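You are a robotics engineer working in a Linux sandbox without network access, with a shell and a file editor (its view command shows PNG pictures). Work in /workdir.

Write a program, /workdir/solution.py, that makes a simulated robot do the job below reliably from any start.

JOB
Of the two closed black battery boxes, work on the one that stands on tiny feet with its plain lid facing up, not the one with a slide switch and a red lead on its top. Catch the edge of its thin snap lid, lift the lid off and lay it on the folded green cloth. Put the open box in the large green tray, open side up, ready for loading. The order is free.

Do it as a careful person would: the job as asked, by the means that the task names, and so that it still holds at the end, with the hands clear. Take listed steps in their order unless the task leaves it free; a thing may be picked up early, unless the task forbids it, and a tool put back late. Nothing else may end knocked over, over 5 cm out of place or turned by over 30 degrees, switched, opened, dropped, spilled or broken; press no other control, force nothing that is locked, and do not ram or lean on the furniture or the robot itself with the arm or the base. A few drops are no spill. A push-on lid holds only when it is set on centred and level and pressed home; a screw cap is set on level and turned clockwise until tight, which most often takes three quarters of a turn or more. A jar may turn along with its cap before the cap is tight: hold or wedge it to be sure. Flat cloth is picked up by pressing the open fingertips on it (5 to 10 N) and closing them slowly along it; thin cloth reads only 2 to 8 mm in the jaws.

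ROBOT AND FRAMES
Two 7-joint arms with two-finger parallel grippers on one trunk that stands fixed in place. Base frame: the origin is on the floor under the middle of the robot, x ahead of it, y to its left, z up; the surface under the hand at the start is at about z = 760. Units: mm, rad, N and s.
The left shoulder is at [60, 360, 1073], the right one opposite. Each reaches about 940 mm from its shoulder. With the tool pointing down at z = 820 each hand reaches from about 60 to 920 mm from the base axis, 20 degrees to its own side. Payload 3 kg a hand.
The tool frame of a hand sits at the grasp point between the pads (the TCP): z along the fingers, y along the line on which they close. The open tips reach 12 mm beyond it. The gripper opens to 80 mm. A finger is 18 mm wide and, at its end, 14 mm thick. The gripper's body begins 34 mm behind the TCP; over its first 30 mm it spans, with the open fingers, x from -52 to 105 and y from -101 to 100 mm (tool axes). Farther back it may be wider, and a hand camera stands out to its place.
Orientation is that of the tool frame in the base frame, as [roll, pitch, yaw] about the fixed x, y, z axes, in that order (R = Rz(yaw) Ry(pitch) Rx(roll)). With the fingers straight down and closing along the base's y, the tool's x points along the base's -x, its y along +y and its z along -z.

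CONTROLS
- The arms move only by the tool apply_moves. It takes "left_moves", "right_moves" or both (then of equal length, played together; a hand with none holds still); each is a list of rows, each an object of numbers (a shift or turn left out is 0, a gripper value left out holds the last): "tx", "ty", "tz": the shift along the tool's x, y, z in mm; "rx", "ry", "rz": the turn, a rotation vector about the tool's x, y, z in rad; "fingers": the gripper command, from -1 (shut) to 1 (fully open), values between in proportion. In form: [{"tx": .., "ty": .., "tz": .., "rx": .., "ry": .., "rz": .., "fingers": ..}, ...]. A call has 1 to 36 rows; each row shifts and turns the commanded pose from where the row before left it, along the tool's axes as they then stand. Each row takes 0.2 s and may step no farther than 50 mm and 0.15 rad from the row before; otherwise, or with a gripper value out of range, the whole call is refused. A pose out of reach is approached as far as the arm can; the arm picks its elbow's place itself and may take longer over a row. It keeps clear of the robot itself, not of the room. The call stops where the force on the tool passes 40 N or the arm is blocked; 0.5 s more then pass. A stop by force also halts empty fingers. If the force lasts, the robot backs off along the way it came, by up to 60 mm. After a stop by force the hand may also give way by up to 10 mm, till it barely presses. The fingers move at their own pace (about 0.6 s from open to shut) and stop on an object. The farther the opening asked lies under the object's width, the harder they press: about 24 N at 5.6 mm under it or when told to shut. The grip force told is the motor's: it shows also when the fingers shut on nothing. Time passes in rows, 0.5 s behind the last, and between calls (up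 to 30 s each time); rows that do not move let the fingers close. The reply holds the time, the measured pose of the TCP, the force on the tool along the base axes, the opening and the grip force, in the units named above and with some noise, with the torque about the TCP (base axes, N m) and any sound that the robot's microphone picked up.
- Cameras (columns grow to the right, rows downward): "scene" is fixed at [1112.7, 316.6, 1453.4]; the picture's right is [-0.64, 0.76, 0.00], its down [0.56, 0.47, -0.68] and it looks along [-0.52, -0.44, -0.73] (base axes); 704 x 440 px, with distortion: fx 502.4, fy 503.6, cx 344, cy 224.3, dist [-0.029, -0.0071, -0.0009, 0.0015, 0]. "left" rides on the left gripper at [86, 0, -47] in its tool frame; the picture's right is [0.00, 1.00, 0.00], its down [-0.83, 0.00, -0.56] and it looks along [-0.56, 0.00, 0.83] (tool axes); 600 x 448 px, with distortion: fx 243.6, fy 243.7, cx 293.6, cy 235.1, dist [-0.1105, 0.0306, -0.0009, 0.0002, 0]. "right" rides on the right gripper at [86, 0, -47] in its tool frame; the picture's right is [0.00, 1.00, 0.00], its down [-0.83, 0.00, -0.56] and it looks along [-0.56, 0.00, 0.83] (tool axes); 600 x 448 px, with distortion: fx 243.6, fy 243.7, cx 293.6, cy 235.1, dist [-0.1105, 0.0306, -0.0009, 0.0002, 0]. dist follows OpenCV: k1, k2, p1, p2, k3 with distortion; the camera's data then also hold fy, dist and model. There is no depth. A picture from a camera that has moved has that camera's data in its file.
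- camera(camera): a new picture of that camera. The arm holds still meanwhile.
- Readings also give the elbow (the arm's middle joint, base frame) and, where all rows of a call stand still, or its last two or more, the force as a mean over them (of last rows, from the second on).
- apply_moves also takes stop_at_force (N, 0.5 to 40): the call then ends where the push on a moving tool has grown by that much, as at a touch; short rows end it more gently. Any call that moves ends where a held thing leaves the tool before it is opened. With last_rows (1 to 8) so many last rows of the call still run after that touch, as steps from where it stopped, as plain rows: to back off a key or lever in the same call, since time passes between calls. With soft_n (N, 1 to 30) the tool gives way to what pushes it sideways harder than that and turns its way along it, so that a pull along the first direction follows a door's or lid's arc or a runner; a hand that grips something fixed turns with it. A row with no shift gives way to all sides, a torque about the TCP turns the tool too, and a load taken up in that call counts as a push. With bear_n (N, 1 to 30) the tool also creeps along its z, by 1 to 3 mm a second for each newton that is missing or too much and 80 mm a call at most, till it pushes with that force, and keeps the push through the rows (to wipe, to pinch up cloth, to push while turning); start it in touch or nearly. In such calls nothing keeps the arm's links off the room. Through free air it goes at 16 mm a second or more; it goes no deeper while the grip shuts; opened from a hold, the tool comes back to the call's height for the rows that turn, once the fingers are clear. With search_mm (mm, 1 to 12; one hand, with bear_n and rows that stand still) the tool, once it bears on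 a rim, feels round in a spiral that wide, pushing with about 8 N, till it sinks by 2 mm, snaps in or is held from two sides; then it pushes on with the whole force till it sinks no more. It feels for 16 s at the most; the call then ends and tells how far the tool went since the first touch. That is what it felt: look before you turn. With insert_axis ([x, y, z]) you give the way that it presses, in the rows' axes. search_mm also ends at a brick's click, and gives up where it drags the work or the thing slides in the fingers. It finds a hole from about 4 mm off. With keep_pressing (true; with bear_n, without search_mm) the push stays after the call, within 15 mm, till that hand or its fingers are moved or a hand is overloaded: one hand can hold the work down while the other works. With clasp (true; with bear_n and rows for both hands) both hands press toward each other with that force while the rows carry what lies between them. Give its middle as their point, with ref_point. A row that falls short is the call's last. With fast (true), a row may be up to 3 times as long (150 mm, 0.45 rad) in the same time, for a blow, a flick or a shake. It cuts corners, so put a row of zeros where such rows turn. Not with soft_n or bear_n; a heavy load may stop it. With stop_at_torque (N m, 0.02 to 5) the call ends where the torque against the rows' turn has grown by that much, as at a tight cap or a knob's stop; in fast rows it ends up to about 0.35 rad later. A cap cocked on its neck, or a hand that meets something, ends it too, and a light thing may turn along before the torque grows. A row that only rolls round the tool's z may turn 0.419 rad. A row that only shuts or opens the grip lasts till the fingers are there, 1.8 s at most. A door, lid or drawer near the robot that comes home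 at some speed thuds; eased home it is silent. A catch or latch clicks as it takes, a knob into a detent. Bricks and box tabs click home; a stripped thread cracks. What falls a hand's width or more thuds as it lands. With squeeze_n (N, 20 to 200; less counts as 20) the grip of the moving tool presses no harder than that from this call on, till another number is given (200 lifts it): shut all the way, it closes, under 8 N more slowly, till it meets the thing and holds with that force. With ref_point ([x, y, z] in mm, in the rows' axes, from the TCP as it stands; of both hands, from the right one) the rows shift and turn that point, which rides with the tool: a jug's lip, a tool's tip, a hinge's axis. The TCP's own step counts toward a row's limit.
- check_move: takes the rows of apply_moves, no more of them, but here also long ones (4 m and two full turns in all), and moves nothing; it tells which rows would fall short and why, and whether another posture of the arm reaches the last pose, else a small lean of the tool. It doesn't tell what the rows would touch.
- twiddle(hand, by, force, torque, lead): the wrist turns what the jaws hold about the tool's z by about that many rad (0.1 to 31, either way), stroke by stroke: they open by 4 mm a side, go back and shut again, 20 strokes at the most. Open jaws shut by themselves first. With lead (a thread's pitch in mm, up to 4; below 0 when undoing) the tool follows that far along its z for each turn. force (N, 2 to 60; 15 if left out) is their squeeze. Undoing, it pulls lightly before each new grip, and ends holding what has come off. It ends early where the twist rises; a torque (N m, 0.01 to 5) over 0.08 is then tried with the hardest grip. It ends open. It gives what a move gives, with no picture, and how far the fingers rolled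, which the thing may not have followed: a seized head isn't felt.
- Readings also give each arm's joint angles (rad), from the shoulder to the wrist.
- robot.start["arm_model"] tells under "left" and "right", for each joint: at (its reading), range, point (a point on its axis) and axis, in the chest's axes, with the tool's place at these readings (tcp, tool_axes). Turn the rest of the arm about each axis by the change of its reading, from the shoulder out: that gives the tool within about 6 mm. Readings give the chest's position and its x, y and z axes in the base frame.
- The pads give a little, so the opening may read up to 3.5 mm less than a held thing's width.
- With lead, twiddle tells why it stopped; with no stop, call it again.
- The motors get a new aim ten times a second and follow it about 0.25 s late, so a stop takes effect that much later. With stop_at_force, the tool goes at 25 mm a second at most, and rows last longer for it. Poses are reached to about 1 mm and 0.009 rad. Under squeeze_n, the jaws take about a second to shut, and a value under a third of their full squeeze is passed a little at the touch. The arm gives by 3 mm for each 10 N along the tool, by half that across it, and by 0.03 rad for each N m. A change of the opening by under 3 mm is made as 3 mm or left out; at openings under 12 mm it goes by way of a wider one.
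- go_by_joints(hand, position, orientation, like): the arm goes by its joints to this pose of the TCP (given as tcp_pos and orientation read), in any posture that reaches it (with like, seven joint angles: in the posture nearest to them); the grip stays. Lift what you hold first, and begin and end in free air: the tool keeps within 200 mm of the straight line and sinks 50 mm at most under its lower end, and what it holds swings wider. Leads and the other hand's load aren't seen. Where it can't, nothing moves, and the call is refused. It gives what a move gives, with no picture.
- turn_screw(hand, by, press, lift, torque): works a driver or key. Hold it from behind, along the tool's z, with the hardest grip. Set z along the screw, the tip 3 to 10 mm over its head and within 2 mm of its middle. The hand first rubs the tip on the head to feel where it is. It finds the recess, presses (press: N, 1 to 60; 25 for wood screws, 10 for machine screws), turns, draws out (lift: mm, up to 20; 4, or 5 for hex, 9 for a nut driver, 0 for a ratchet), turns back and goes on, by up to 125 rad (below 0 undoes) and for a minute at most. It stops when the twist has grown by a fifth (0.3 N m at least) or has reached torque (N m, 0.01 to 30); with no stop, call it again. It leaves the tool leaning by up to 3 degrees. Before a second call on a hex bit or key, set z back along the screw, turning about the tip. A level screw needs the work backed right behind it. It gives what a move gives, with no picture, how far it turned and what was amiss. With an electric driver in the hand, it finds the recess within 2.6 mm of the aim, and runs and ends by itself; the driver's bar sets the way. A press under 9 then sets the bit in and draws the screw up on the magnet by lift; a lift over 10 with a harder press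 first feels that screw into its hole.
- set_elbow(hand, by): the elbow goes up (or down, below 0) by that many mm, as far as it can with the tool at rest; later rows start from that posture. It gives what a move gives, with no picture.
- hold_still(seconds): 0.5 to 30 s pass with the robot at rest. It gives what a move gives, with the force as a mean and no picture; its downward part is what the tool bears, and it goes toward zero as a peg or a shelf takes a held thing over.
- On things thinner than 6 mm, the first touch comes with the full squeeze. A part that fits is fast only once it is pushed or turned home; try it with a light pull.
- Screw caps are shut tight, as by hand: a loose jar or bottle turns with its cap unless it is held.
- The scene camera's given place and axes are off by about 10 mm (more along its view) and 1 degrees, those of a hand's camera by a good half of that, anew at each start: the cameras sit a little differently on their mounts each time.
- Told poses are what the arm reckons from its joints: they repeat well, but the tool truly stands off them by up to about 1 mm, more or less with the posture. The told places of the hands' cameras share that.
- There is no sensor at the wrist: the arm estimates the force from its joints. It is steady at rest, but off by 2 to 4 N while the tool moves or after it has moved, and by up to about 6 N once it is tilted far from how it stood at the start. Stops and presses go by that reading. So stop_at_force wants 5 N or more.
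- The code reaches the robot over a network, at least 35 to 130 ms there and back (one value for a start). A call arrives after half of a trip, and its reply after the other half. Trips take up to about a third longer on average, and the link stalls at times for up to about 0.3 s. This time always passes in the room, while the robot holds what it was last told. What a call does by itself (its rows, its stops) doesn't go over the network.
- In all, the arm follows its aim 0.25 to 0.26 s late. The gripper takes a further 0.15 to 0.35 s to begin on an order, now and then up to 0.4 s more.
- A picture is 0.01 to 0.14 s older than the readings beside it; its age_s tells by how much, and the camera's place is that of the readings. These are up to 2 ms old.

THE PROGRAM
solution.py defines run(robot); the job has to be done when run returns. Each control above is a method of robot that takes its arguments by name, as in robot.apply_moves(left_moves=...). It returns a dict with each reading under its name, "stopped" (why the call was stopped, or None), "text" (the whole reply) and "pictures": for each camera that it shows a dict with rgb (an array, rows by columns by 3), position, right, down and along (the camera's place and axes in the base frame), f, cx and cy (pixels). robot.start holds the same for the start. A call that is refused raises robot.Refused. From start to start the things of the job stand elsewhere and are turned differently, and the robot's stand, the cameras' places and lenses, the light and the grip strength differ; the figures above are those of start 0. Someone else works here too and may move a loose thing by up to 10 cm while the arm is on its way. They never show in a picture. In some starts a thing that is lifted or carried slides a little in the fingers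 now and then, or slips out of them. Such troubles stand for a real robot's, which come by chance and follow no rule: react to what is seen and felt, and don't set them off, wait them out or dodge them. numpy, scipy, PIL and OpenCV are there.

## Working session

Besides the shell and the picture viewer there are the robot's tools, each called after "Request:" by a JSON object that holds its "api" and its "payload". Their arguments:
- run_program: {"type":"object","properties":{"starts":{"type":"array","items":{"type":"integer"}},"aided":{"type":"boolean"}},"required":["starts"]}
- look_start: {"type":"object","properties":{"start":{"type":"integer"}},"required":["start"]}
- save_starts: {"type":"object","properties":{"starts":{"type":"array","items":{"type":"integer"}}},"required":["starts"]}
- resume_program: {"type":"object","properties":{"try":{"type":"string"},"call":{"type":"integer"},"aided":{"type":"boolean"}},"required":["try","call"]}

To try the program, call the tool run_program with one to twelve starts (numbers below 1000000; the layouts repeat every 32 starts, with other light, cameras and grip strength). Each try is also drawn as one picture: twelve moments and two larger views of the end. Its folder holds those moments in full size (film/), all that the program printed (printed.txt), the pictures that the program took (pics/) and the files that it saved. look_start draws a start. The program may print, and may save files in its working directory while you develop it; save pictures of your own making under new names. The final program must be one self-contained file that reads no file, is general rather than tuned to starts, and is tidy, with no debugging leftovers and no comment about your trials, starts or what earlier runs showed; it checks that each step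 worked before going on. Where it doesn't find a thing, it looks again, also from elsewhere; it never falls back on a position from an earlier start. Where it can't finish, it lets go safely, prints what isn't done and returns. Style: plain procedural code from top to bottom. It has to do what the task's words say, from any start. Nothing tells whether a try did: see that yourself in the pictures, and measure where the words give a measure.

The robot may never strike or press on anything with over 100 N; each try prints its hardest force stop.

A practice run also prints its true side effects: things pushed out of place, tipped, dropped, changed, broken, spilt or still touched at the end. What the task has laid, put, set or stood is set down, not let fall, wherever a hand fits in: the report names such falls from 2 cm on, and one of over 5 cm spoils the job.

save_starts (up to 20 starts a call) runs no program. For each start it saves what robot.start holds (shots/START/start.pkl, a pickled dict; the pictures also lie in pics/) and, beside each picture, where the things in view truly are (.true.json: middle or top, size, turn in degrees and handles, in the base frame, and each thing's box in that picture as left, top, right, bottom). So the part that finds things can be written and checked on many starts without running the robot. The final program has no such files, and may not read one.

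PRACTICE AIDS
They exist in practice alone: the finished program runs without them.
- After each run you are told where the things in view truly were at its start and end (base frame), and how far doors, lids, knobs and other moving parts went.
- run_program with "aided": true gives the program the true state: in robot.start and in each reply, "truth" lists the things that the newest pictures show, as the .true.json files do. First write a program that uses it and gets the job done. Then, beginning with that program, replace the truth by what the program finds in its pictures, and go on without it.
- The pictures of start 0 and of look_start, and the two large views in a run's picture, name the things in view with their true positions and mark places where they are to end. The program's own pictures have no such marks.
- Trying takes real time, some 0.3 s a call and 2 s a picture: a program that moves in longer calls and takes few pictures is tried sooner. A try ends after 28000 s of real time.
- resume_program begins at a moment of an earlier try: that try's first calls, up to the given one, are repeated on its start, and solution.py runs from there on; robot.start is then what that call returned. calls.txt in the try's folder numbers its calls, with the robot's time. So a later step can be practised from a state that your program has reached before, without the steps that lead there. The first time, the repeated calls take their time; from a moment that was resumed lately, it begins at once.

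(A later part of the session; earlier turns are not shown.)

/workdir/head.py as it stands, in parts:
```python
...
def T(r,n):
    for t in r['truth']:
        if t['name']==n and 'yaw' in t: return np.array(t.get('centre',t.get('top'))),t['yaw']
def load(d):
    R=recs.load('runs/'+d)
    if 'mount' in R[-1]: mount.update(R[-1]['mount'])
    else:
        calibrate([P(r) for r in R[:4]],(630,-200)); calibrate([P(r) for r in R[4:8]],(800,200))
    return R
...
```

```bash
cd /workdir && cat motion.py geom.py
```

```text
import cv2
import numpy as np
from scipy.optimize import least_squares
from scipy.spatial.transform import Rotation

TABLE_Z = 760.5
RIM_Z = TABLE_Z + 28
CLEAR_Z = TABLE_Z + 75
LOW_Z = TABLE_Z + 61
HOP_Z = TABLE_Z + 170
TIP = 12.0
BOX = np.array([68.0, 32.0, 19.0])
CORNERS = [[-1, -1], [-1, 1], [1, 1], [1, -1]]
GREEN_SIZE = {"tray": (216, 136, TABLE_Z + 26), "cloth": (140, 140, TABLE_Z + 18)}
SEAM_DEPTHS = (2.1, 1.9, 2.3, 2.0, 1.7, 2.5)
LOOSE_DEPTHS = (1.3, 0.8)
FINGER_SHAPE = ((1, 0), (7, 0), (14, 0), (21, 0), (28, 15), (35, 27))
FINGER_ROW = 310
CAMERA = np.array([86.0, 0.0, -47.0])
CAMERA_TILT = np.radians(34)
MOUNT_SPREAD = np.array([4, 4, 8, 0.01, 0.01, 0.01])
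FREE_FIT = np.array([10, 10, 10, 0.2, 0.2, 0.2])
LEVEL_FIT = np.array([10, 10, 0.3, 0.2, 0.005, 0.005])
TOOL_DOWN = np.diag([-1.0, 1.0, -1.0])
LEAN = np.radians(-25)
SHOULDER = {"left": np.array([60.0, 360.0, 1073.0]), "right": np.array([60.0, -360.0, 1073.0])}
YAW_MIDDLE = {"left": np.radians(-67), "right": np.radians(67)}
VIEW_TURN = {"left": (np.radians(-184), LEAN), "right": (0.0, np.radians(-10))}
REST = {"left": [540.0, 330.0, 1000.0], "right": [500.0, -500.0, 1000.0]}
SURVEY = {"right": [(600, -160, 255, -40, -10), (580, -200, 280, 30, -30), (630, -220, 265, 110, -15), (560, -380, 285, 0, -15)],
          "left": [(680, 170, 240, 0, -22), (720, 210, 250, -90, -20), (840, 170, 205, -180, -25), (790, 100, 240, -180, -28)]}
LOOKOUTS = [(780, 130), (650, -50), (620, -330), (620, 280), (800, -150), (450, 0), (850, 330), (700, -520)]

now = {}
mount = {}
places = {}


def wrap(angle, period=2 * np.pi):
    return (angle + period / 2) % period - period / 2


def heading(yaw):
    return np.array([np.cos(yaw), np.sin(yaw), 0.0])


def axes(yaw, pitch=0.0, roll=0.0):
    """Tool axes. The camera looks toward yaw; a negative pitch raises it over the fingers."""
    lean = Rotation.from_euler("YX", [-pitch, roll]).as_matrix()
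    return Rotation.from_euler("z", yaw).as_matrix() @ TOOL_DOWN @ lean


def bearing(hand, point):
    return np.arctan2(point[1] - SHOULDER[hand][1], point[0] - SHOULDER[hand][0])


def wrist_yaw(hand, point, yaw):
    """The same yaw, counted inside the range that the wrist can roll through."""
    middle = bearing(hand, point) + YAW_MIDDLE[hand]
    return middle + wrap(yaw - middle)


def tool(hand):
    """Measured place and (yaw, pitch, roll) of a hand."""
    place = np.array(now[hand + "_tcp_pos"], float)
    roll, pitch, yaw = now[hand + "_orientation"]
    return place, np.array([wrist_yaw(hand, place, yaw + np.pi), pitch, wrap(roll + np.pi)])


def play(robot, hand, rows, **options):
    """Plays rows on one hand and tells whether they ran to their end. Listens for the lid's catch meanwhile."""
    for first in range(0, len(rows), 36):
        now.update(robot.apply_moves(**{hand + "_moves": rows[first:first + 36]}, **options))
        heard = "".join(line for line in now["text"].splitlines() if line.startswith("heard"))
        if "pop" in heard or "snap" in heard:
            now["unsnapped"] = heard.rfind("pop") > heard.rfind("snap")
        if now["stopped"]:
            return False
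    return True


def move(robot, hand, place, turn=None, gap=None, step=40.0, **options):
    """Goes in a straight line to a place and a turn (yaw, pitch, roll)."""
    start, start_turn = tool(hand)
    place = np.asarray(place, float)
    turn = start_turn if turn is None else np.array([wrist_yaw(hand, place, turn[0]), *turn[1:], 0.0][:3])
    count = int(max(np.linalg.norm(place - start) / step, np.abs(turn - start_turn).sum() / 0.14)) + 1
    rows, before = [], axes(*start_turn)
    for i in range(1, count + 1):
        after = axes(*(start_turn + (turn - start_turn) * i / count))
        values = [*(before.T @ (place - start) / count), *Rotation.from_matrix(before.T @ after).as_rotvec()]
        rows.append(dict(zip(("tx", "ty", "tz", "rx", "ry", "rz"), map(float, values))))
        before = after
    if gap is not None:
        rows[0]["fingers"] = gap / 40.0 - 1.0
    return play(robot, hand, rows + [{}, {}], **options)


def fingers(robot, hand, gap, **options):
    play(robot, hand, [{"fingers": gap / 40.0 - 1.0}], **options)


def camera_pose(pic, fix=None):
    """Place and axes of the camera that took pic, with its mount's error taken out."""
    fix = mount.get(pic["hand"], np.zeros(6)) if fix is None else fix
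    frame = np.column_stack([pic["right"], pic["down"], pic["along"]])
    return pic["position"] + frame @ fix[:3], frame @ Rotation.from_rotvec(fix[3:6]).as_matrix()


def project(pic, points):
    """Pixels (column, row) of points in the base frame."""
    place, frame = camera_pose(pic)
    local = (np.asarray(points, float) - place) @ frame
    depth = np.maximum(local[..., 2], 1.0)
    x, y = local[..., 0] / depth, local[..., 1] / depth
    k1, k2, p1, p2, k3 = pic["dist"]
    r2 = np.minimum(x * x + y * y, 4.0)
    gain = 1 + r2 * (k1 + r2 * (k2 + r2 * k3))
    column = (x * gain + 2 * p1 * x * y + p2 * (r2 + 2 * x * x)) * pic["f"] + pic["cx"]
    row = (y * gain + 2 * p2 * x * y + p1 * (r2 + 2 * y * y)) * pic["fy"] + pic["cy"]
    return np.stack([column, row], -1)


def on_plane(pic, points, z, fix=None):
    """Where the rays that were aimed at points meet the level z, given the mount's error fix."""
    place, frame = camera_pose(pic)
    true_place, true_frame = camera_pose(pic, fix)
    rays = (points - place) @ frame @ true_frame.T
    return true_place + rays * ((z - true_place[2]) / rays[..., 2:])


def grid(centre, z, half, pitch):
    """Points of a level square about centre: rows run along x, columns along y."""
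    ticks = np.arange(-half, half + pitch / 2, pitch)
    x, y = np.meshgrid(centre[0] + ticks, centre[1] + ticks, indexing="ij")
    return np.dstack([x, y, np.full_like(x, z)])


def sample(pic, image, points):
    """Values of image at points, and which of them are in sight."""
    pixels = project(pic, points).astype(np.float32)
    column, row = pixels[..., 0], pixels[..., 1]
    seen = (column > 1) & (column < image.shape[1] - 2) & (row > 1) & (row < FINGER_ROW)
    return cv2.remap(image, column, row, cv2.INTER_LINEAR), seen


def table_matches(first, second, centre, reach):
    """Pairs of points at which two pictures show the same patch of the table top."""
    points, size = grid(centre, TABLE_Z, 260, 1.0), 14
    (a, seen_a), (b, seen_b) = (sample(p, np.log(p["rgb"].mean(2, dtype=np.float32) + 8), points) for p in (first, second))
    a, b = (cv2.GaussianBlur(v, (0, 0), 0.8) - cv2.GaussianBlur(v, (0, 0), 5) for v in (a, b))
    wide, pairs = size + reach, []
    for i in range(wide, len(points) - wide, 16):
        for j in range(wide, len(points) - wide, 16):
            patch, area = np.s_[i - size:i + size + 1, j - size:j + size + 1], np.s_[i - wide:i + wide + 1, j - wide:j + wide + 1]
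            if not (seen_a[patch].all() and seen_b[area].all()):
                continue
            fit = cv2.matchTemplate(b[area], a[patch], cv2.TM_CCOEFF_NORMED)
            u, v = np.unravel_index(fit.argmax(), fit.shape)
            if fit[u, v] < 0.65 or min(u, v) == 0 or max(u, v) == 2 * reach:
                continue
            peak = fit[u - 1:u + 2, v - 1:v + 2]
            slope = np.array([peak[2, 1] - peak[0, 1], peak[1, 2] - peak[1, 0]]) / 2
            twist = (peak[0, 0] + peak[2, 2] - peak[0, 2] - peak[2, 0]) / 4
            bend = -np.array([[peak[:, 1] @ [1, -2, 1], twist], [twist, peak[1] @ [1, -2, 1]]])
            if np.linalg.eigvalsh(bend)[0] > 0.03:
                shift = np.array([u, v]) - reach + np.linalg.solve(bend, slope)
                pairs.append([points[i, j], points[i, j] + [*shift, 0]])
    return np.array(pairs).reshape(-1, 2, 3)


def calibrate(pics, centre):
    """Finds the mount error that makes several views of the table agree; gives the count of agreeing patches."""
    hand = pics[0]["hand"]
    mount[hand] = np.zeros(6)
    for reach in (22, 6):
        sets = [(a, b, table_matches(a, b, centre, reach)) for i, a in enumerate(pics) for b in pics[:i]]

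        def gaps(fix):
            return np.concatenate([on_plane(a, m[:, 0], TABLE_Z, fix) - on_plane(b, m[:, 1], TABLE_Z, fix) for a, b, m in sets])[:, :2]

        fix = mount[hand]
        for scale in (12.0, 6.0, 3.0, 1.5, 0.7, 0.5, 0.5):
            weight = 1 / (1 + (gaps(fix) ** 2).sum(1, keepdims=True) / scale ** 2)
            fix = least_squares(lambda f: np.append(gaps(f) * weight, f / MOUNT_SPREAD), fix, x_scale=MOUNT_SPREAD).x
        mount[hand] = fix
    return int((np.hypot(*gaps(fix).T) < 1.0).sum())
```

```bash
cd /workdir && cat vision.py
```

```text
def ramp(value, low, high):
    return np.clip((value - low) / (high - low), 0, 1)


def channels(pic):
    return cv2.split(np.log(cv2.GaussianBlur(pic["rgb"].astype(np.float32), (0, 0), 0.7) + 4))


def paleness(pic):
    """Low on black plastic, high on all that is lighter or more coloured."""
    red, green, blue = channels(pic)
    return 2 * np.maximum(red, green) - blue


def greenness(pic, kind):
    """+1 where the picture has the green of the tray or the cloth, -1 where it has not, 0 on black."""
    red, green, blue = channels(pic)
    over_red, over_blue = green - red, green - blue
    pure = ramp(over_red - 0.7 * over_blue, 0.0, 0.06) * ramp(over_red, 0.25, 0.33)
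    match = ramp(over_red, -0.03, 0.04) * ramp(over_red + over_blue, 0.2, 0.3) * (pure if kind == "cloth" else 1 - pure)
    black = ramp(over_red, -0.28, -0.2) * ramp(over_red + over_blue, 0.3, 0.2) * ramp(green, 4.3, 4.0)
    return (2 * match - 1) * (1 - black)


def turned(top, yaw):
    """A square top view, turned so that its rows run along yaw."""
    middle = (len(top) - 1) / 2
    return cv2.warpAffine(top, cv2.getRotationMatrix2D((middle, middle), -np.degrees(yaw), 1), top.shape)


def turned_place(centre, yaw, cell, count, pitch):
    along, across = (np.array(cell) - (count - 1) / 2) * pitch
    return (along * heading(yaw) + across * heading(yaw + np.pi / 2))[:2] + centre[:2]


def window(top, length, width, pitch):
    return cv2.blur(top, (2 * round(width / pitch / 2) + 1, 2 * round(length / pitch / 2) + 1), borderType=cv2.BORDER_CONSTANT)


def find_green(pics, kind, near, half=330.0):
    """Best place for the tray or the cloth: middle, yaw and the share of its top that shows its green."""
    (length, width, z), pitch = GREEN_SIZE[kind], 3.0
    views = [sample(pic, greenness(pic, kind), grid(near, z, half, pitch)) for pic in pics]
    top = np.float32(sum(v * seen for v, seen in views) / np.maximum(sum(seen for _, seen in views), 1))
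    best = {"share": -1.0}
    for yaw in np.radians(np.arange(0, 180, 2)):
        score = window(turned(top, yaw), length, width, pitch)
        if score.max() > best["share"]:
            cell = np.unravel_index(score.argmax(), score.shape)
            best = {"share": float(score.max()), "yaw": yaw, "at": turned_place(near, yaw, cell, len(top), pitch)}
    return best


def dark_rectangles(pic, near, z, half):
    """Poses (x, y, z, yaw, 0, 0) of evenly dark rectangles of the box's size, the clearest first."""
    (length, width), pitch = BOX[:2], 1.5
    top, seen = sample(pic, paleness(pic), grid(near, z, half, pitch))
    found = []
    for yaw in np.radians(np.arange(0, 180, 5)):
        view, whole = turned(top, yaw), window(turned(np.float32(seen), yaw), length + 6, width + 6, pitch) > 0.99
        inside = window(view, length - 8, width - 8, pitch)
        spread = np.sqrt(np.maximum(window(view * view, length - 8, width - 8, pitch) - inside ** 2, 0))
        flank, end = window(view, length - 8, 4, pitch), window(view, 4, width - 8, pitch)
        sides = [np.roll(strip, round(way * (reach / 2 + 4) / pitch), axis) - inside
                 for strip, reach, axis in ((flank, width, 1), (end, length, 0)) for way in (-1, 1)]
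        score = (0.5 * np.min(sides, 0) + 0.5 * np.mean(sides, 0) - spread) * whole
        for cell in np.argwhere((score > 0.15) & (score == cv2.dilate(score, np.ones((15, 15))))):
            found.append((score[tuple(cell)], np.array([*turned_place(near, yaw, cell, len(top), pitch), z, yaw, 0, 0])))
    poses = []
    for _, pose in sorted(found, key=lambda item: -item[0]):
        if all(np.hypot(*(pose - other)[:2]) > 22 for other in poses):
            poses.append(pose)
    return poses[:6]


def face_axes(pose):
    return Rotation.from_euler("ZYX", pose[3:6]).as_matrix()


def face_points(pose, shares):
    """Points of a box's top face, given as shares (-1 to 1) of its half length and half width."""
    return pose[:3] + (np.asarray(shares) * BOX[:2] / 2) @ face_axes(pose)[:, :2].T


def face_edges(pic, pose, reach):
    """Points on the face's border, the outward directions there, and the edges that the picture has along them."""
    flanks, ends = np.linspace(-0.85, 0.85, 22), np.linspace(-0.75, 0.75, 10)
    shares = np.array([[s, way] for way in (-1, 1) for s in flanks] + [[way, s] for way in (-1, 1) for s in ends])
    pixels = project(pic, face_points(pose, shares))
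    along = project(pic, face_points(pose, shares + 0.05 * (np.abs(shares) < 1))) - pixels
    out = along[:, ::-1] * [1, -1] / np.linalg.norm(along, axis=1, keepdims=True)
    out *= np.sign((out * (pixels - pixels.mean(0))).sum(1, keepdims=True))
    steps = np.arange(-reach - 1, reach + 1.1, 0.5)
    rays = np.float32(pixels[:, None] + steps[:, None] * out[:, None])
    profile = cv2.remap(pic["pale"], rays[..., 0], rays[..., 1], cv2.INTER_LINEAR, borderMode=cv2.BORDER_REPLICATE)
    profile = np.minimum(profile, np.percentile(profile[:, 0], 70) + 0.75)
    rise = profile[:, 4:] - profile[:, :-4]
    pick = (rise * (1 - 0.3 * np.abs(steps[2:-2]) / reach)).argmax(1)
    seen = (pixels > 3).all(1) & (pixels < [pic["pale"].shape[1] - 3, FINGER_ROW]).all(1)
    clear = rise[np.arange(len(pick)), pick] > 0.2
    return shares[seen], out[seen], (pixels + steps[2:-2][pick, None] * out)[seen], clear[seen]


def fit_face(pics, guess, spread):
    """Fits the top face of the box or the lid to the pictures. Gives its pose and the share of its border that is seen."""
    start, spread = np.append(guess, 0.5), np.append(spread, 0.3)
    pose = start
    for reach in (12, 10, 8, 6, 4, 4):
        found = [face_edges(pic, pose, reach) for pic in pics]
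        clear = np.concatenate([edges[3] for edges in found])
        if clear.sum() < 15:
            return guess, 0.0

        def offsets(p):
            return np.concatenate([((project(pic, face_points(p, shares)) - edge) * out).sum(1) - p[6]
                                   for pic, (shares, out, edge, _) in zip(pics, found)])

        for scale in (reach / 2, reach / 4):
            weight = clear / (1 + (offsets(pose) / scale) ** 2)
            pose = least_squares(lambda p: np.append(offsets(p) * weight, 2 * (p - start) / spread), pose, x_scale=spread).x
    return pose[:6], float(np.mean(clear & (np.abs(offsets(pose)) < 1.5)))


def face_marks(pic, pose):
    """How much the face shows of red and of any pattern; both are near zero on a plain lid."""
    points = face_points(pose, np.dstack(np.meshgrid(np.linspace(-0.85, 0.85, 84), np.linspace(-0.75, 0.75, 35))))
    red, green, _ = (sample(pic, channel, points)[0] for channel in channels(pic))
    pattern = cv2.GaussianBlur(green, (0, 0), 1.2) - cv2.GaussianBlur(green, (0, 0), 7)
    return float(np.percentile(red - green, 98) - np.median(red - green)), float(pattern.std())
```

```bash
cd /workdir && cat job.py
```

```text
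def apart(a, b):
    return np.hypot(a[0] - b[0], a[1] - b[1])


def overreach(hand, place, turn):
    """How far beyond the arm's length the wrist would have to go."""
    along, out = axes(*turn)[:, 2], heading(bearing(hand, place))
    out = out - (out @ along) * along
    return np.linalg.norm(place - 207 * along - 88 * out / np.linalg.norm(out) - SHOULDER[hand]) - 712


def rise(robot, hand):
    here = tool(hand)[0]
    if here[2] < CLEAR_Z - 3:
        move(robot, hand, [*here[:2], CLEAR_Z], step=15)


def travel(robot, hand, place, turn, gap=None):
    """Takes an empty hand over the top of everything to a place, with the other hand out of its way."""
    other = "left" if hand == "right" else "right"
    if apart(tool(other)[0], place) < 330 and apart(tool(other)[0], REST[other]) > 20:
        rest(robot, other)
    rise(robot, hand)
    if not move(robot, hand, place, turn, gap):
        rise(robot, hand)
        move(robot, hand, place, turn, gap)


def rest(robot, hand):
    rise(robot, hand)
    move(robot, hand, REST[hand], VIEW_TURN[hand])


def look(robot, hand):
    now.update(robot.camera(camera=hand))
    pic = dict(now["pictures"][hand], hand=hand)
    pic["pale"] = paleness(pic)
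    return pic


def view(robot, hand, target, height, turn=None, aside=0.0):
    """Takes a picture of target from that height over the table, or from as near as the arm gets."""
    turn = VIEW_TURN[hand] if turn is None else turn
    back = height * np.tan(CAMERA_TILT + turn[1] - np.radians(10))
    eye = [*target[:2], TABLE_Z + height] - back * heading(turn[0]) + aside * heading(turn[0] + np.pi / 2)
    place = eye - axes(*turn) @ CAMERA
    while overreach(hand, place, turn) > -10:
        place = place - 10 * heading(bearing(hand, place))
    travel(robot, hand, place, turn)
    return look(robot, hand)


def hand_for(point):
    return "right" if apart(point, SHOULDER["right"]) < min(770, apart(point, SHOULDER["left"]) + 150) else "left"


def survey(robot, hand):
    """Looks over the table from several sides and calibrates the hand's camera on these pictures."""
    pics = []
    for shift in (0, 60):
        pics += [view(robot, hand, (x + shift, y + shift), height, np.radians(turn)) for x, y, height, *turn in SURVEY[hand]]
        if calibrate(pics, np.mean(SURVEY[hand], 0)[:2] + [40, 40]) > 100:
            return pics
    raise RuntimeError(f"the {hand} camera could not be calibrated")


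def locate_green(robot, kind, pics, near):
    """Finds the tray or the cloth in pics, or else by looking from other places."""
    for spot in [near, *LOOKOUTS, None]:
        found = find_green(pics, kind, near)
        if 0.1 < found["share"] < 0.6:
            found = find_green([view(robot, hand_for(found["at"]), found["at"], 290)], kind, found["at"])
        if found["share"] > 0.45:
            places[kind] = found
            return
        if spot is not None:
            pics, near = [view(robot, hand_for(spot), spot, 290)], spot
    raise RuntimeError(f"the green {kind} was not found")


def follow_green(pic, kind):
    """Brings the place of the tray or the cloth up to date; tells whether it is still where it was."""
    old, found = places[kind], find_green([pic], kind, places[kind]["at"], 260)
    if found["share"] > 0.05:
        places[kind] = found
    return found["share"] > 0.2 and apart(found["at"], old["at"]) < 15


def inside(points, at, yaw, size, margin):
    """Which of the points lie within a rectangle that is grown by margin."""
    local = (np.asarray(points)[..., :2] - at[:2]) @ Rotation.from_euler("z", yaw).as_matrix()[:2, :2]
    return (np.abs(local) < np.array(size[:2]) / 2 + margin).all(-1)


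def within(kind, points, margin):
    return inside(points, places[kind]["at"], places[kind]["yaw"], GREEN_SIZE[kind], margin)


def lies_on(kind, pose):
    """Whether the box or the lid lies level and wholly in the tray or on the cloth."""
    return within(kind, face_points(pose, CORNERS), -2).all() and np.hypot(*pose[4:]) < np.radians(10) and pose[2] < RIM_Z


def ground(points, box):
    """How high the table, the tray, the cloth and the box stand at points."""
    z = np.where(within("tray", points, -7), TABLE_Z + 2, np.where(within("tray", points, 3), RIM_Z, TABLE_Z))
    z = np.maximum(z, within("cloth", points, 10) * (TABLE_Z + 20))
    return np.maximum(z, inside(points, box, box[3], BOX, 1.5) * box[2])


def inspect(robot, near):
    """Looks closely at a place from two sides. Lists what may be the box or its lid as (hollow, pose), nearest first."""
    pics = [view(robot, hand_for(near), near, 175, aside=aside) for aside in (-55, 55)]
    guesses = [guess for pic in pics for z in (20, 3) for guess in dark_rectangles(pic, near, TABLE_Z + z, 180)]
    things = []
    for pose, share in sorted((fit_face(pics, guess, FREE_FIT) for guess in guesses), key=lambda fit: -fit[1]):
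        known = [other for _, other in things] + places["others"]
        if share > 0.6 and -4 < pose[2] - TABLE_Z < 45 and all(apart(pose, other) > 15 for other in known):
            red, pattern = np.min([face_marks(pic, pose) for pic in pics], 0)
            log("  thing", np.round(pose[:3], 1), np.round(np.degrees(pose[3:]), 1), round(share, 2), round(red, 2), round(pattern, 2))
            if red < 0.22 or within("tray", pose, 0):
                things.append((pattern > 0.13, pose))
    return sorted(things, key=lambda thing: apart(thing[1], near))


def sightings(robot, near):
    """Yields what is seen at near, and then at other places where something black shows."""
    yield inspect(robot, near)
    for lookout in [near, *LOOKOUTS]:
        for spot in dark_rectangles(view(robot, hand_for(lookout), lookout, 260), lookout, TABLE_Z + 12, 280)[:4]:
            if all(apart(spot, other) > 15 for other in places["others"]):
                yield inspect(robot, spot)


def seek_box(robot):
    """Finds the box. Gives whether it is open, and the pose of its top."""
    for things in sightings(robot, places["box"]):
        for hollow, pose in sorted(things, key=lambda thing: not thing[0]):
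            if face_points(pose, CORNERS)[:, 2].min() > TABLE_Z + 10 + 18 * within("cloth", pose, 0):
                places["box"] = pose
                places["lead"] += wrap(pose[3] - places["lead"], np.pi)
                return hollow, pose
    raise RuntimeError("the battery box was not found standing on its feet")


def seek_lid(robot, box):
    """Finds the lid once it is off the box, and gives the pose of its top."""
    for things in sightings(robot, places.get("lid", box)):
        for hollow, pose in things:
            if apart(pose, box) > 15 and (not hollow or apart(pose, places.get("lid", box)) < 100):
                places["lid"] = pose
                return pose
    raise RuntimeError("the lid was not found")


def pick_out_box(pics):
    """Tells the box with the plain lid from the other black things, whose places are kept. Gives its rough place."""
    plain, places["others"] = [], []
    for pic in pics:
        for guess in dark_rectangles(pic, LOOKOUTS[0], TABLE_Z + 20, 280):
            pose, share = fit_face([pic], guess, LEVEL_FIT)
            red, pattern = face_marks(pic, pose)
            if share > 0.6 and red < 0.15 and pattern < 0.1:
                plain.append((red + pattern - share / 10, pose))
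            else:
                places["others"].append(pose)
    near = min(plain, key=lambda item: item[0])[1] if plain else LOOKOUTS[0]
    places["others"] = [pose for pose in places["others"] if apart(pose, near) > 25]
    return near


def grip_yaw(hand, point, yaw):
    """That yaw or its opposite: the left camera goes on the far side of the fingers, the right one on the near side."""
    middle = bearing(hand, point) + np.radians(-147 if hand == "left" else -10)
    return middle + wrap(yaw - middle, np.pi)


def best_grip(pose, box):
    """The two edges of the lid that the fingers can best get down beside. Gives a score, their middle, yaw and distance."""
    found = []
    for ends in [[[s, -1], [s, 1]] for s in np.linspace(-0.7, 0.7, 11)] + [[[-1, s], [1, s]] for s in (-0.5, 0, 0.5)]:
        first, second = face_points(pose, ends)
        span = second - first
        yaw = np.arctan2(span[1], span[0]) + np.pi / 2
        finger = np.array([[*(edge + way * out * heading(yaw - np.pi / 2) + side * heading(yaw))[:2], up]
                           for edge, way in ((first, -1), (second, 1)) for out, up in FINGER_SHAPE for side in (-10, 0, 10)])
        bite = min(min(first[2], second[2]) - (ground(finger, box) - finger[:, 2]).max(), 5)
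        score = bite - abs(span[2]) / 3 - np.abs(np.sum(ends, 0)).sum() - apart(first, second) / 70
        found.append((score, (first + second) / 2, yaw, apart(first, second)))
    return max(found, key=lambda grip: grip[0])


def hover(robot, hand, pose, offset, turn, gap):
    """Brings the open hand over the box and looks again. Gives its pose, or None if it seems to have been moved."""
    travel(robot, hand, pose[:3] + offset, turn, gap)
    fresh, share = fit_face([look(robot, hand)], pose, LEVEL_FIT)
    log("  hover", np.round(fresh[:3], 1), np.round(np.degrees(fresh[3:]), 1), round(share, 2))
    if share > 0.55 and apart(fresh, pose) < 6:
        return fresh
    confirmed = "doubted" in places and apart(pose, places["doubted"]) < 4
    places["doubted"] = pose
    return pose if confirmed else None


def holding(hand):
    return now[hand + "_finger_gap"] > 0.6


def lower(robot, hand, z):
    """Lowers the hand gently until it touches, which is expected with the TCP at z. Gives the height reached."""
    (x, y, _), turn = tool(hand)
    move(robot, hand, [x, y, z + 10], turn, step=5, stop_at_force=8)
    for _ in range(2):
        if tool(hand)[0][2] > z + 3:
            move(robot, hand, [x, y, z - 6], turn, step=1.5, stop_at_force=5)
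    return tool(hand)[0][2]


def let_go(robot, hand):
    """Opens the jaws a little if they hold something, and takes the hand up."""
    if holding(hand):
        fingers(robot, hand, min(now[hand + "_finger_gap"] + 10, 80))
    rise(robot, hand)


def carry(robot, hand, kind, offset, turn):
    """Carries the held thing over the tray or the cloth, following it if it was moved. Tells whether it arrived."""
    for _ in range(5):
        goal = wanted = [*places[kind]["at"], 0] + offset
        while overreach(hand, goal, turn) > 0:
            goal = goal - 5 * heading(bearing(hand, goal))
        if apart(goal, wanted) > 30 or not (move(robot, hand, goal, turn, step=25) and holding(hand)):
            return False
        if follow_green(look(robot, hand), kind):
            return holding(hand)
    return False


def bring_aside(robot, hand):
    """Takes the held thing to the table beside the tray, where both hands reach."""
    spot = [*places["tray"]["at"], tool(hand)[0][2]] - 185 * heading(bearing("left", places["tray"]["at"]) - 0.4)
    return move(robot, hand, spot, step=20)


def stand_in_tray(robot, hand, pitch):
    """Lifts the box till its lead hangs free, lays the plug in one end of the tray and draws the box to the other."""
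    flipped = np.cos(tool(hand)[1][0] - places["lead"]) < 0
    toward = bearing("left", places["tray"]["at"]) + np.radians(25) if hand == "left" else np.radians(25) - np.pi * flipped
    along = toward + wrap(places["tray"]["yaw"] - toward, np.pi)
    lead = along - np.radians(15)
    if hand == "left":
        lead = np.clip(lead, toward - np.radians(75), toward + np.radians(15))
    turn = (lead + np.pi * (flipped or hand == "left"), pitch)
    shift = 10 * heading(turn[0]) * (hand == "left")
    start = 70 * heading(along) + 15 * heading(along + np.pi / 2) - 36 * heading(lead) + shift
    places["lead"] = lead
    if not (move(robot, hand, [*tool(hand)[0][:2], HOP_Z], step=25) and carry(robot, hand, "tray", start + [0, 0, HOP_Z], turn)):
        return False
    along += wrap(places["tray"]["yaw"] - along, np.pi)
    goal = [*places["tray"]["at"], TABLE_Z + 45] - 35 * heading(along) - 8 * heading(lead) + shift
    return move(robot, hand, tool(hand)[0] - [0, 0, 50], turn, step=20) and move(robot, hand, goal, turn, step=15)


def move_box(robot, pose):
    """Grips the box by its long sides and stands it in the tray."""
    hand = hand_for(pose)
    yaw = grip_yaw(hand, pose, pose[3])
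    lean, shift = (LEAN, 10) if hand == "left" else (0.0, 0)
    slope = np.arcsin(face_axes(pose)[:, 2] @ heading(yaw))
    grip_pitch, carry_pitch = lean + max(slope, 0), lean + max(-slope, 0)
    offset = shift * heading(yaw) - BOX[2] / 2 * face_axes(pose)[:, 2] + [0, 0, BOX[2] / 2 + 1]
    pose = hover(robot, hand, pose, offset + [0, 0, 40 if hand == "left" else 65], (yaw, grip_pitch), 42 + 20 * abs(pose[5]))
    if pose is None:
        return
    turn, grip = (grip_yaw(hand, pose, pose[3]), grip_pitch), pose[:3] + offset
    move(robot, hand, grip + [0, 0, 30], turn, step=15)
    if not move(robot, hand, grip, turn, step=6, stop_at_force=8) and tool(hand)[0][2] > grip[2] + 6:
        rise(robot, hand)
        return
    fingers(robot, hand, 0, squeeze_n=200)
    above, side = np.array([*grip[:2], LOW_Z]), heading(turn[0] + np.pi / 2)
    going = holding(hand) and move(robot, hand, above, (turn[0], carry_pitch), step=10)
    if going and apart(grip, places["tray"]["at"]) > 220:
        going = move(robot, hand, above + 110 * side * np.sign(side[:2] @ (places["tray"]["at"] - grip[:2])), step=20)
    if not (going and stand_in_tray(robot, hand, carry_pitch)) and holding(hand):
        bring_aside(robot, hand)
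    places["box"] = tool(hand)[0]
    if holding(hand):
        lower(robot, hand, TABLE_Z + 21)
    let_go(robot, hand)


def settle(robot, hand, place, turn):
    """Brings the TCP's height to within about a tenth of a millimetre."""
    move(robot, hand, place, turn, step=3)
    for _ in range(10):
        here, lean = tool(hand)
        if abs(here[2] - place[2]) < 0.11:
            return
        move(robot, hand, here + 0.7 * (place - here), lean + 0.5 * wrap(np.array([*turn, 0]) - lean))


def dark_rows(pic):
    """How many picture rows the held lid and the box under it cover in front of the fingers."""
    strip = np.median(pic["pale"][285:160:-1, round(pic["cx"]) - 12:round(pic["cx"]) + 13], 1)
    return np.argmax(strip > (strip[:15].mean() + np.percentile(strip, 85)) / 2 + 0.1)


def feel_top(robot, hand, pose, turn):
    """Touches the lid's top with the fingertips close together. Gives the TCP's height there, or None if it is amiss."""
    x, y, top = pose[:3]
    move(robot, hand, [x, y, top + TIP + 9], turn, gap=15, step=15)
    for _ in range(2):
        if tool(hand)[0][2] > top + TIP + 3:
            move(robot, hand, [x, y, top + TIP - 6], turn, step=0.6, stop_at_force=5)
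    if not now["stopped"] or abs(tool(hand)[0][2] - TIP - top) > 5:
        return None
    for push in (4,) if now["unsnapped"] else (12, 4):
        play(robot, hand, [{}] * 8, bear_n=push)
    return tool(hand)[0][2]


def lift_lid(robot, pose):
    """Catches the lid's edges at the seam with the fingertips and lifts it off. Tells whether the hand has it."""
    hand = "right"
    pose = hover(robot, hand, pose, [0, 0, 68], (grip_yaw(hand, pose, pose[3]), 0), 42)
    if pose is None:
        return False
    turn, (x, y) = (grip_yaw(hand, pose, pose[3]), 0), pose[:2]
    touch = feel_top(robot, hand, pose, turn)
    if touch is None:
        rise(robot, hand)
        return False
    move(robot, hand, [x, y, touch + 6], turn)
    seam, loose = list(SEAM_DEPTHS), list(LOOSE_DEPTHS)
    while seam:
        lies_loose = now["unsnapped"] and len(loose) > 0
        depth = (loose if lies_loose else seam).pop(0)
        fingers(robot, hand, 42)
        settle(robot, hand, np.array([x, y, touch - depth]), turn)
        z = tool(hand)[0][2]
        fingers(robot, hand, 0, squeeze_n=200)
        log("  pinch", round(touch, 1), depth, round(touch - z, 2), round(touch - tool(hand)[0][2], 2), now["right_finger_gap"], now["unsnapped"])
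        before = dark_rows(look(robot, hand))
        for lift in (26,) if lies_loose else (9, 26):
            if not (holding(hand) and move(robot, hand, [x, y, touch - depth + lift], turn, step=3) and holding(hand)):
                return holding(hand)
            grown = dark_rows(look(robot, hand)) - before
            log("  lift", lift, before, grown, now["right_finger_gap"])
            if grown < 4:
                break
        else:
            return holding(hand)
        if not (holding(hand) and move(robot, hand, [x, y, touch - depth + 0.5], turn, step=2, stop_at_force=8)):
            break
    let_go(robot, hand)
    return False


def pick_lid(robot, pose, box):
    """Takes up the loose lid by two edges where the fingers have room. Tells whether the hand has it."""
    hand = hand_for(pose)
    score, middle, yaw, width = best_grip(pose, box)
    turn = (grip_yaw(hand, middle, yaw), 0)
    if overreach(hand, middle + [0, 0, TIP], turn) > 0:
        turn = (turn[0], LEAN)
    log("  plan", round(score, 1), np.round(middle, 1), round(np.degrees(turn[0])), round(width))
    travel(robot, hand, [*middle[:2], CLEAR_Z], turn, min(width + 10, 80))
    z = lower(robot, hand, middle[2] + TIP)
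    if z > middle[2] + TIP + 2:
        return False
    if now["stopped"] and z > TABLE_Z + TIP + 10 and apart(middle, box) < 60:
        settle(robot, hand, np.array([*middle[:2], z + 0.6]), turn)
    fingers(robot, hand, 0, squeeze_n=20)
    log("  picked", round(z - TIP - middle[2], 1), now[hand + "_finger_gap"])
    lowest = min(face_points(pose, CORNERS)[:, 2].min(), z - TIP)
    if holding(hand):
        move(robot, hand, [*middle[:2], z + RIM_Z + 14 - lowest], turn, step=5)
    return holding(hand)


def lay_lid(robot, hand):
    """Lays the held lid in the middle of the cloth; the left hand lays it where the right one can take it."""
    (_, _, z), turn = tool(hand)
    arrived = False
    for _ in range(2):
        if holding(hand) and not arrived:
            on_edge = now[hand + "_finger_gap"] < 10
            height = np.array([0, 0, max(z, RIM_Z + TIP + 14) + 35 * on_edge])
            if height[2] > tool(hand)[0][2] + 3:
                move(robot, hand, [*tool(hand)[0][:2], height[2]], turn, step=10)
            arrived = carry(robot, hand, "cloth", height, turn) if hand == "right" else bring_aside(robot, hand)
    places["lid"] = tool(hand)[0]
    if holding(hand):
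        lower(robot, hand, TABLE_Z + TIP + 20 * within("cloth", places["lid"], 0))
    let_go(robot, hand)


def prepare(robot):
    """Calibrates both hand cameras and finds the tray, the cloth and the box."""
    pics = survey(robot, "right")
    locate_green(robot, "tray", pics, (620, -150))
    locate_green(robot, "cloth", pics, (620, -330))
    rest(robot, "right")
    places["box"] = pick_out_box(survey(robot, "left")[-2:])
    places["lead"] = 0.0
    log("  mount", *[np.round(mount[h] * [1, 1, 1, 57, 57, 57], 1) for h in mount], places["tray"]["at"], places["cloth"]["at"], places["box"], len(places["others"]))


def work(robot):
    """Looks at how things stand and does the next step, until the box is open in the tray and the lid on the cloth."""
    for _ in range(16):
        is_open, box = seek_box(robot)
        if apart(box, places["tray"]["at"]) < 200:
            locate_green(robot, "tray", [view(robot, "right", places["tray"]["at"], 260)], places["tray"]["at"])
        if is_open:
            lid = seek_lid(robot, box)
            locate_green(robot, "cloth", [view(robot, "right", places["cloth"]["at"], 260)], places["cloth"]["at"])
            if not lies_on("cloth", lid):
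                if pick_lid(robot, lid, box):
                    lay_lid(robot, hand_for(lid))
                    continue
            elif lies_on("tray", box):
                return
        if not lies_on("tray", box):
            move_box(robot, box)
        elif not is_open and lift_lid(robot, box):
            lay_lid(robot, "right")
    raise RuntimeError("too many tries")


def run(robot):
    now.update(robot.start, unsnapped=False)
    try:
        prepare(robot)
        work(robot)
        print("Done: the open box stands in the tray and its lid lies on the cloth.")
    except (RuntimeError, robot.Refused) as trouble:
        print("Not done:", trouble)
    for hand in ("left", "right"):
        rest(robot, hand)
```

```bash
cd /workdir && cat dbg.py head.py top.py sum.sh brief.sh build.sh mkx.sh x4.py; ls runs | tail -8; ls runs/024_start13 | head -30
```

```text
import pickle as _pk
_run = run
np.set_printoptions(precision=1, suppress=True, linewidth=300)
_recs = []
def log(*a):
    open('log.txt', 'a').write(' '.join(str(x) for x in a) + '\n')
class _Spy:
    def __init__(s, r):
        s.r = r; s.start = r.start; s.Refused = r.Refused; s.n = 0
    def __getattr__(s, name):
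        def f(**kw):
            out = getattr(s.r, name)(**kw)
            if name != 'check_move': s.n += 1
            import sys
            fr = sys._getframe(1); who = []
            while fr and fr.f_code.co_name != 'run':
                if fr.f_code.co_name not in ('play', 'move'): who.append(fr.f_code.co_name)
                fr = fr.f_back
            who = '/'.join(who[::-1]).replace('work/', '').replace('/look', '').replace('/view', '')
            if name == 'camera':
                c = kw['camera']; p = out['pictures'][c]
                k = len(_recs)
                tr = [t for t in out.get('truth', []) if any(w in t['name'] for w in ('footed', 'cloth', 'kit tray', 'flat battery box', 'lead'))]
                _recs.append(dict(call=s.n, cam=c, who=who, truth=tr, mount=dict(mount), places=dict(places), pic={a: b for a, b in p.items() if a != 'rgb'}, jpg=cv2.imencode('.png', p['rgb'])[1],
                                  read={a: b for a, b in out.items() if a not in ('pictures', 'truth', 'text')}))
                _pk.dump(_recs[-1], open(f'rec{k:03d}.pkl', 'wb'))
                log(s.n, 'PIC', k, c[0], who, *[(t['name'][15:], [int(v) for v in t['centre']], int(t['yaw']), t['tilt']) for t in tr if 'footed battery' in t['name'] and 'yaw' in t])
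            elif name == 'apply_moves':
                h = 'left' if 'left_moves' in kw else 'right'
                log(s.n, h[0], who, out['clock'], out[h + '_tcp_pos'], out[h + '_orientation'], out[h + '_force'], 'g', out[h + '_finger_gap'], out[h + '_gripper_force'],
                    (out['stopped'] or '').split('):')[-1][:45], *[l for l in out['text'].split('\n') if l.startswith('heard')])
            return out
        return f
def run(robot):
    import builtins
    globals()['print'] = lambda *a: (builtins.print(*a), log('PRINT', *a))
    _run(_Spy(robot))
for f in ('motion','geom','vision','job'): exec(open(f+'.py').read())
import recs,time,pickle
np.set_printoptions(precision=1,suppress=True,linewidth=200)
log=print
def P(r):
    p=dict(r['pic'],hand=r['cam']); p['pale']=paleness(p); return p
def T(r,n):
    for t in r['truth']:
        if t['name']==n and 'yaw' in t: return np.array(t.get('centre',t.get('top'))),t['yaw']
def load(d):
    R=recs.load('runs/'+d)
    if 'mount' in R[-1]: mount.update(R[-1]['mount'])
    else:
        calibrate([P(r) for r in R[:4]],(630,-200)); calibrate([P(r) for r in R[4:8]],(800,200))
    return R
def crop(p,c,h=60,sc=3,pale=False):
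    u=project(p,c).round().astype(int); im=p['rgb'] if not pale else np.uint8(np.clip((p['pale']-3)*90,0,255))
    im=cv2.getRectSubPix(im,(2*h,2*h),(float(u[0]),float(u[1])))
    if not pale: im=(255*(im/255)**0.6).astype(np.uint8)
    return cv2.resize(im,None,fx=sc,fy=sc,interpolation=cv2.INTER_CUBIC)
import sys
exec(open('head.py').read())
ims=[];L=[]
for a in sys.argv[2:]:
    d,_,sel=a.partition(':')
    R=load(d)
    I=[r for r in R if r['cam']=='right' and 'inspect' in r['who']][::2]
    for k in (map(int,sel.split(',')) if sel else [0]):
        if k>=len(I): continue
        r=I[k]; p=P(r); c=r['places']['tray']['at']
        im=sample(p,p['rgb'],grid(c,770,125,1.0))[0][::-1,::-1]
        ims.append((255*(im/255)**0.7).astype(np.uint8)); L.append(f"{d[9:]} c{r['call']}")
recs.sheet(ims,int(sys.argv[1]),labels=L)
#!/bin/bash
# one line per start of a run: sequence of actions + sounds
for d in runs/$1_start*; do echo "${d:5}: $(python3 - $d <<'P'
import sys,re
out=[];last=None
for l in open(sys.argv[1]+'/log.txt'):
    m=re.match(r'(\d+) [lr] (\S+)',l)
    if m:
        a=[w for w in m[2].split('/') if w in('move_box','lift_lid','lay_lid','pick_lid','nudge','bring_aside','seek_box','seek_lid')]
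        a=a[-1] if a else last
        if a!=last and not (a or '').startswith('seek'): out.append(f'{a}@{m[1]}')
        last=a
        if 'left the' in l or 'leaves' in l or 'slip' in l: out.append('LOST@'+m[1]+'z'+l.split(']')[0].split()[-1])
        if 'heard' in l: out.append('('+l.split('heard:')[1].strip()+')')
    elif l.startswith('  pinch'): out.append('p'+l.split()[2])
    elif l.startswith('PRINT'): out.append(l[6:60].strip().split(': the open')[0])
    elif l.startswith('RES'): out.append('\n  '+l.strip())
print(' '.join(out))
P
)"; done
#!/bin/bash
# key lines of a run dir: ./brief.sh 014_start11 [first] [last]
grep -E 'thing (closed|open|lid)|  hover|pinch|lift |PRINT|heard|left the tool|force|block|PIC.*(hover|carry)|^  [a-z]' runs/$1/log.txt | grep -v 'thing other' | sed -E 's/^([0-9]+ [lr] [a-z_\/]+) [0-9.]+ (\[[^]]*\]) \[[^]]*\] \[[^]]*\]/\1 \2/; s/the force on the tool changed by as much as/TOUCH/; s/, /,/g; s/ +/ /g' | cut -c1-130 | sed -n "${2:-1},${3:-40}p"
cat motion.py geom.py vision.py job.py dbg.py > solution.py; python3 -c "import ast;ast.parse(open('solution.py').read())"
cat motion.py geom.py vision.py job.py $1 dbg.py > solution.py

def truth(robot,name='footed battery box'):
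    r=robot.camera(camera='right')
    t=[t for t in r['truth'] if t['name']==name and 'yaw' in t and 'centre' in t][0]
    return np.array(t['centre']),np.radians(t['yaw']+90),t['tilt']
def work(robot):
    h='right'
    p,t=tool(h)
    move(robot,h,p+[0,0,26],step=3)
    move(robot,h,[645,-388,816],step=20); lower(robot,h,792); let_go(robot,h)
    d=heading(np.radians(-135)); turn=(np.radians(-30),0)
    for s in (25,0,-45)*7:
        move(robot,h,[650,-140,880],turn)
        tray=truth(robot,'kit tray')[0]
        c,yaw,tilt=truth(robot)
        if tilt>20: log('RES tipped',c,tilt); return
        tn=(turn[0]+wrap(yaw-turn[0]),0)
        move(robot,h,[*c[:2],815],tn,gap=44); move(robot,h,[*c[:2],781],tn,step=8,stop_at_force=10); fingers(robot,h,0)
        move(robot,h,[*c[:2],824],step=10)
        move(robot,h,np.array([*tray[:2],824])-170*d,turn,step=25)
        goal=np.array([*tray[:2],824])+s*(d if s>=0 else -heading(np.radians(24)))
        move(robot,h,goal,turn,step=20)
        lower(robot,h,781); c0,y0,t0=truth(robot); g=now['right_finger_gap']
        fingers(robot,h,43); move(robot,h,[*goal[:2],850],step=15)
        robot.hold_still(seconds=6)
        c1,y1,t1=truth(robot)
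        log('RES',s,g,c0,t0,'->',c1-c0,round(np.degrees(wrap(y1-y0))),t1)
021_start13
021_start17
022_start17
023_start17
024_start13
024_start17
024_start20
024_start25
calls.txt
film
film.png
log.txt
pics
printed.txt
rec000.pkl
rec001.pkl
rec002.pkl
rec003.pkl
rec004.pkl
rec005.pkl
rec006.pkl
rec007.pkl
rec008.pkl
rec009.pkl
rec010.pkl
rec011.pkl
rec012.pkl
rec013.pkl
rec014.pkl
rec015.pkl
rec016.pkl
rec017.pkl
rec018.pkl
rec019.pkl
rec020.pkl
rec021.pkl
rec022.pkl
rec023.pkl
```

```bash
cd /workdir && cat recs.py; cat > /tmp/a.py <<'E'
exec(open('head.py').read())
R=load('024_start13')
for i,r in enumerate(R):
    if r['cam']=='right' or 'carry' in r['who']:
        t=T(r,'kit tray')
        print(i,r['call'],r['who'],np.round(r['places'].get('tray',{}).get('at',[0,0]),1), None if t is None else (t[0],t[1]))
E
python3 /tmp/a.py
```

```text
import pickle,glob,cv2,numpy as np
def load(d):
    out=[]
    for f in sorted(glob.glob(d+'/rec*.pkl')):
        r=pickle.load(open(f,'rb')); r['pic']['rgb']=cv2.imdecode(r['jpg'],1); out.append(r)
    return out
def sheet(ims,cols,out='pics/a.png',sc=1.0,labels=None):
    ims=[cv2.resize(np.ascontiguousarray(i),None,fx=sc,fy=sc,interpolation=cv2.INTER_AREA if sc<1 else cv2.INTER_CUBIC) for i in ims]
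    ims=[i if i.ndim==3 else cv2.cvtColor(i,cv2.COLOR_GRAY2RGB) for i in ims]
    H=max(i.shape[0] for i in ims);W=max(i.shape[1] for i in ims); rows=(len(ims)+cols-1)//cols
    M=np.zeros((rows*H,cols*W,3),np.uint8)
    for k,i in enumerate(ims):
        if labels: cv2.putText(i,str(labels[k]),(3,13),0,0.45,(255,255,0),1)
        M[k//cols*H:k//cols*H+i.shape[0],k%cols*W:k%cols*W+i.shape[1]]=i
    cv2.imwrite(out,M[...,::-1])
if __name__=='__main__':
    import sys
    sc,cols=float(sys.argv[1]),int(sys.argv[2]); ims=[];L=[]
    for a in sys.argv[3:]:
        d,ks=a.split(':'); R=load('runs/'+d)
        for k in ks.split(','):
            for j in (range(int(k.split('-')[0]),min(len(R),int(k.split('-')[1])+1)) if '-' in k[1:] else [int(k)]):
                ims.append(R[j]['pic']['rgb']); L.append(f"{d} {j} c{R[j]['call']}")
    sheet(ims,cols,sc=sc,labels=L)
0 2 prepare/survey [0 0] (array([633., -90., 763.]), -90.0)
1 4 prepare/survey [0 0] (array([633., -90., 763.]), -90.0)
2 6 prepare/survey [0 0] (array([633., -90., 763.]), -90.0)
3 8 prepare/survey [0 0] (array([633., -90., 763.]), -90.0)
11 31 move_box/stand_in_tray/carry [632. -90.] (array([633., -90., 763.]), -90.0)
12 41 seek_box/sightings/inspect [630.5 -88.5] (array([645., -99., 762.]), -90.0)
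13 43 seek_box/sightings/inspect [630.5 -88.5] (array([645., -99., 762.]), -90.0)
14 45 view [630.5 -88.5] (array([645., -99., 762.]), -90.0)
15 47 lift_lid/hover [645.5 -97.5] (array([645., -99., 762.]), -90.0)
16 61 lift_lid [645.5 -97.5] (array([646., -99., 762.]), -90.0)
17 63 lift_lid [645.5 -97.5] (array([646., -99., 762.]), -90.0)
18 70 lift_lid [645.5 -97.5] (array([646., -99., 762.]), -90.0)
19 72 lift_lid [645.5 -97.5] (array([646., -99., 762.]), -90.0)
20 74 lift_lid [645.5 -97.5] (array([646., -99., 762.]), -90.0)
21 86 lift_lid [645.5 -97.5] (array([646., -99., 762.]), -90.0)
22 88 lift_lid [645.5 -97.5] (array([646., -99., 762.]), -90.0)
23 94 lift_lid [645.5 -97.5] (array([646., -99., 762.]), -90.0)
24 96 lift_lid [645.5 -97.5] (array([646., -99., 762.]), -90.0)
25 98 lift_lid [645.5 -97.5] (array([646., -99., 762.]), -90.0)
26 103 lift_lid [645.5 -97.5] (array([647., -98., 762.]), -90.0)
27 105 lift_lid [645.5 -97.5] (array([647., -98., 762.]), -90.0)
28 107 lift_lid [645.5 -97.5] (array([647., -98., 762.]), -90.0)
29 118 lift_lid [645.5 -97.5] (array([647., -98., 762.]), -90.0)
30 123 seek_box/sightings/inspect [645.5 -97.5] (array([647., -98., 762.]), -90.0)
31 125 seek_box/sightings/inspect [645.5 -97.5] (array([647., -98., 762.]), -90.0)
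32 127 view [645.5 -97.5] (array([647., -98., 762.]), -90.0)
33 129 lift_lid/hover [645.5 -97.5] (array([647., -98., 762.]), -90.0)
34 138 lift_lid [645.5 -97.5] (array([647., -98., 762.]), -90.0)
35 140 lift_lid [645.5 -97.5] (array([647., -98., 762.]), -90.0)
36 142 lift_lid [645.5 -97.5] (array([647., -98., 762.]), -90.0)
37 146 seek_box/sightings/inspect [645.5 -97.5] (array([647., -98., 762.]), -90.0)
38 148 seek_box/sightings/inspect [645.5 -97.5] (array([647., -98., 762.]), -90.0)
39 150 view [645.5 -97.5] (array([647., -98., 762.]), -90.0)
40 152 seek_lid/sightings/inspect [645.5 -97.5] (array([647., -98., 762.]), -90.0)
41 154 seek_lid/sightings/inspect [645.5 -97.5] (array([647., -98., 762.]), -90.0)
42 156 view [645.5 -97.5] (array([647., -98., 762.]), -90.0)
43 164 seek_box/sightings/inspect [645.5 -97.5] (array([ 635., -117.,  762.]), -98.0)
44 166 seek_box/sightings/inspect [645.5 -97.5] (array([ 635., -117.,  762.]), -98.0)
45 168 view [645.5 -97.5] (array([ 635., -117.,  762.]), -98.0)
46 171 seek_lid/sightings/inspect [ 633.7 -117. ] (array([ 635., -117.,  762.]), -98.0)
47 173 seek_lid/sightings/inspect [ 633.7 -117. ] (array([ 635., -117.,  762.]), -98.0)
48 175 view [ 633.7 -117. ] (array([ 635., -117.,  762.]), -98.0)
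49 182 lay_lid/carry [ 633.7 -117. ] (array([ 633., -116.,  762.]), -99.0)
50 188 seek_box/sightings/inspect [ 633.7 -117. ] (array([ 633., -116.,  762.]), -99.0)
51 190 seek_box/sightings/inspect [ 633.7 -117. ] (array([ 633., -116.,  762.]), -99.0)
52 192 view [ 633.7 -117. ] (array([ 633., -116.,  762.]), -99.0)
53 194 seek_lid/sightings/inspect [ 630.7 -116.5] (array([ 633., -116.,  762.]), -99.0)
54 196 seek_lid/sightings/inspect [ 630.7 -116.5] (array([ 633., -116.,  762.]), -99.0)
55 198 view [ 630.7 -116.5] (array([ 633., -116.,  762.]), -99.0)
```

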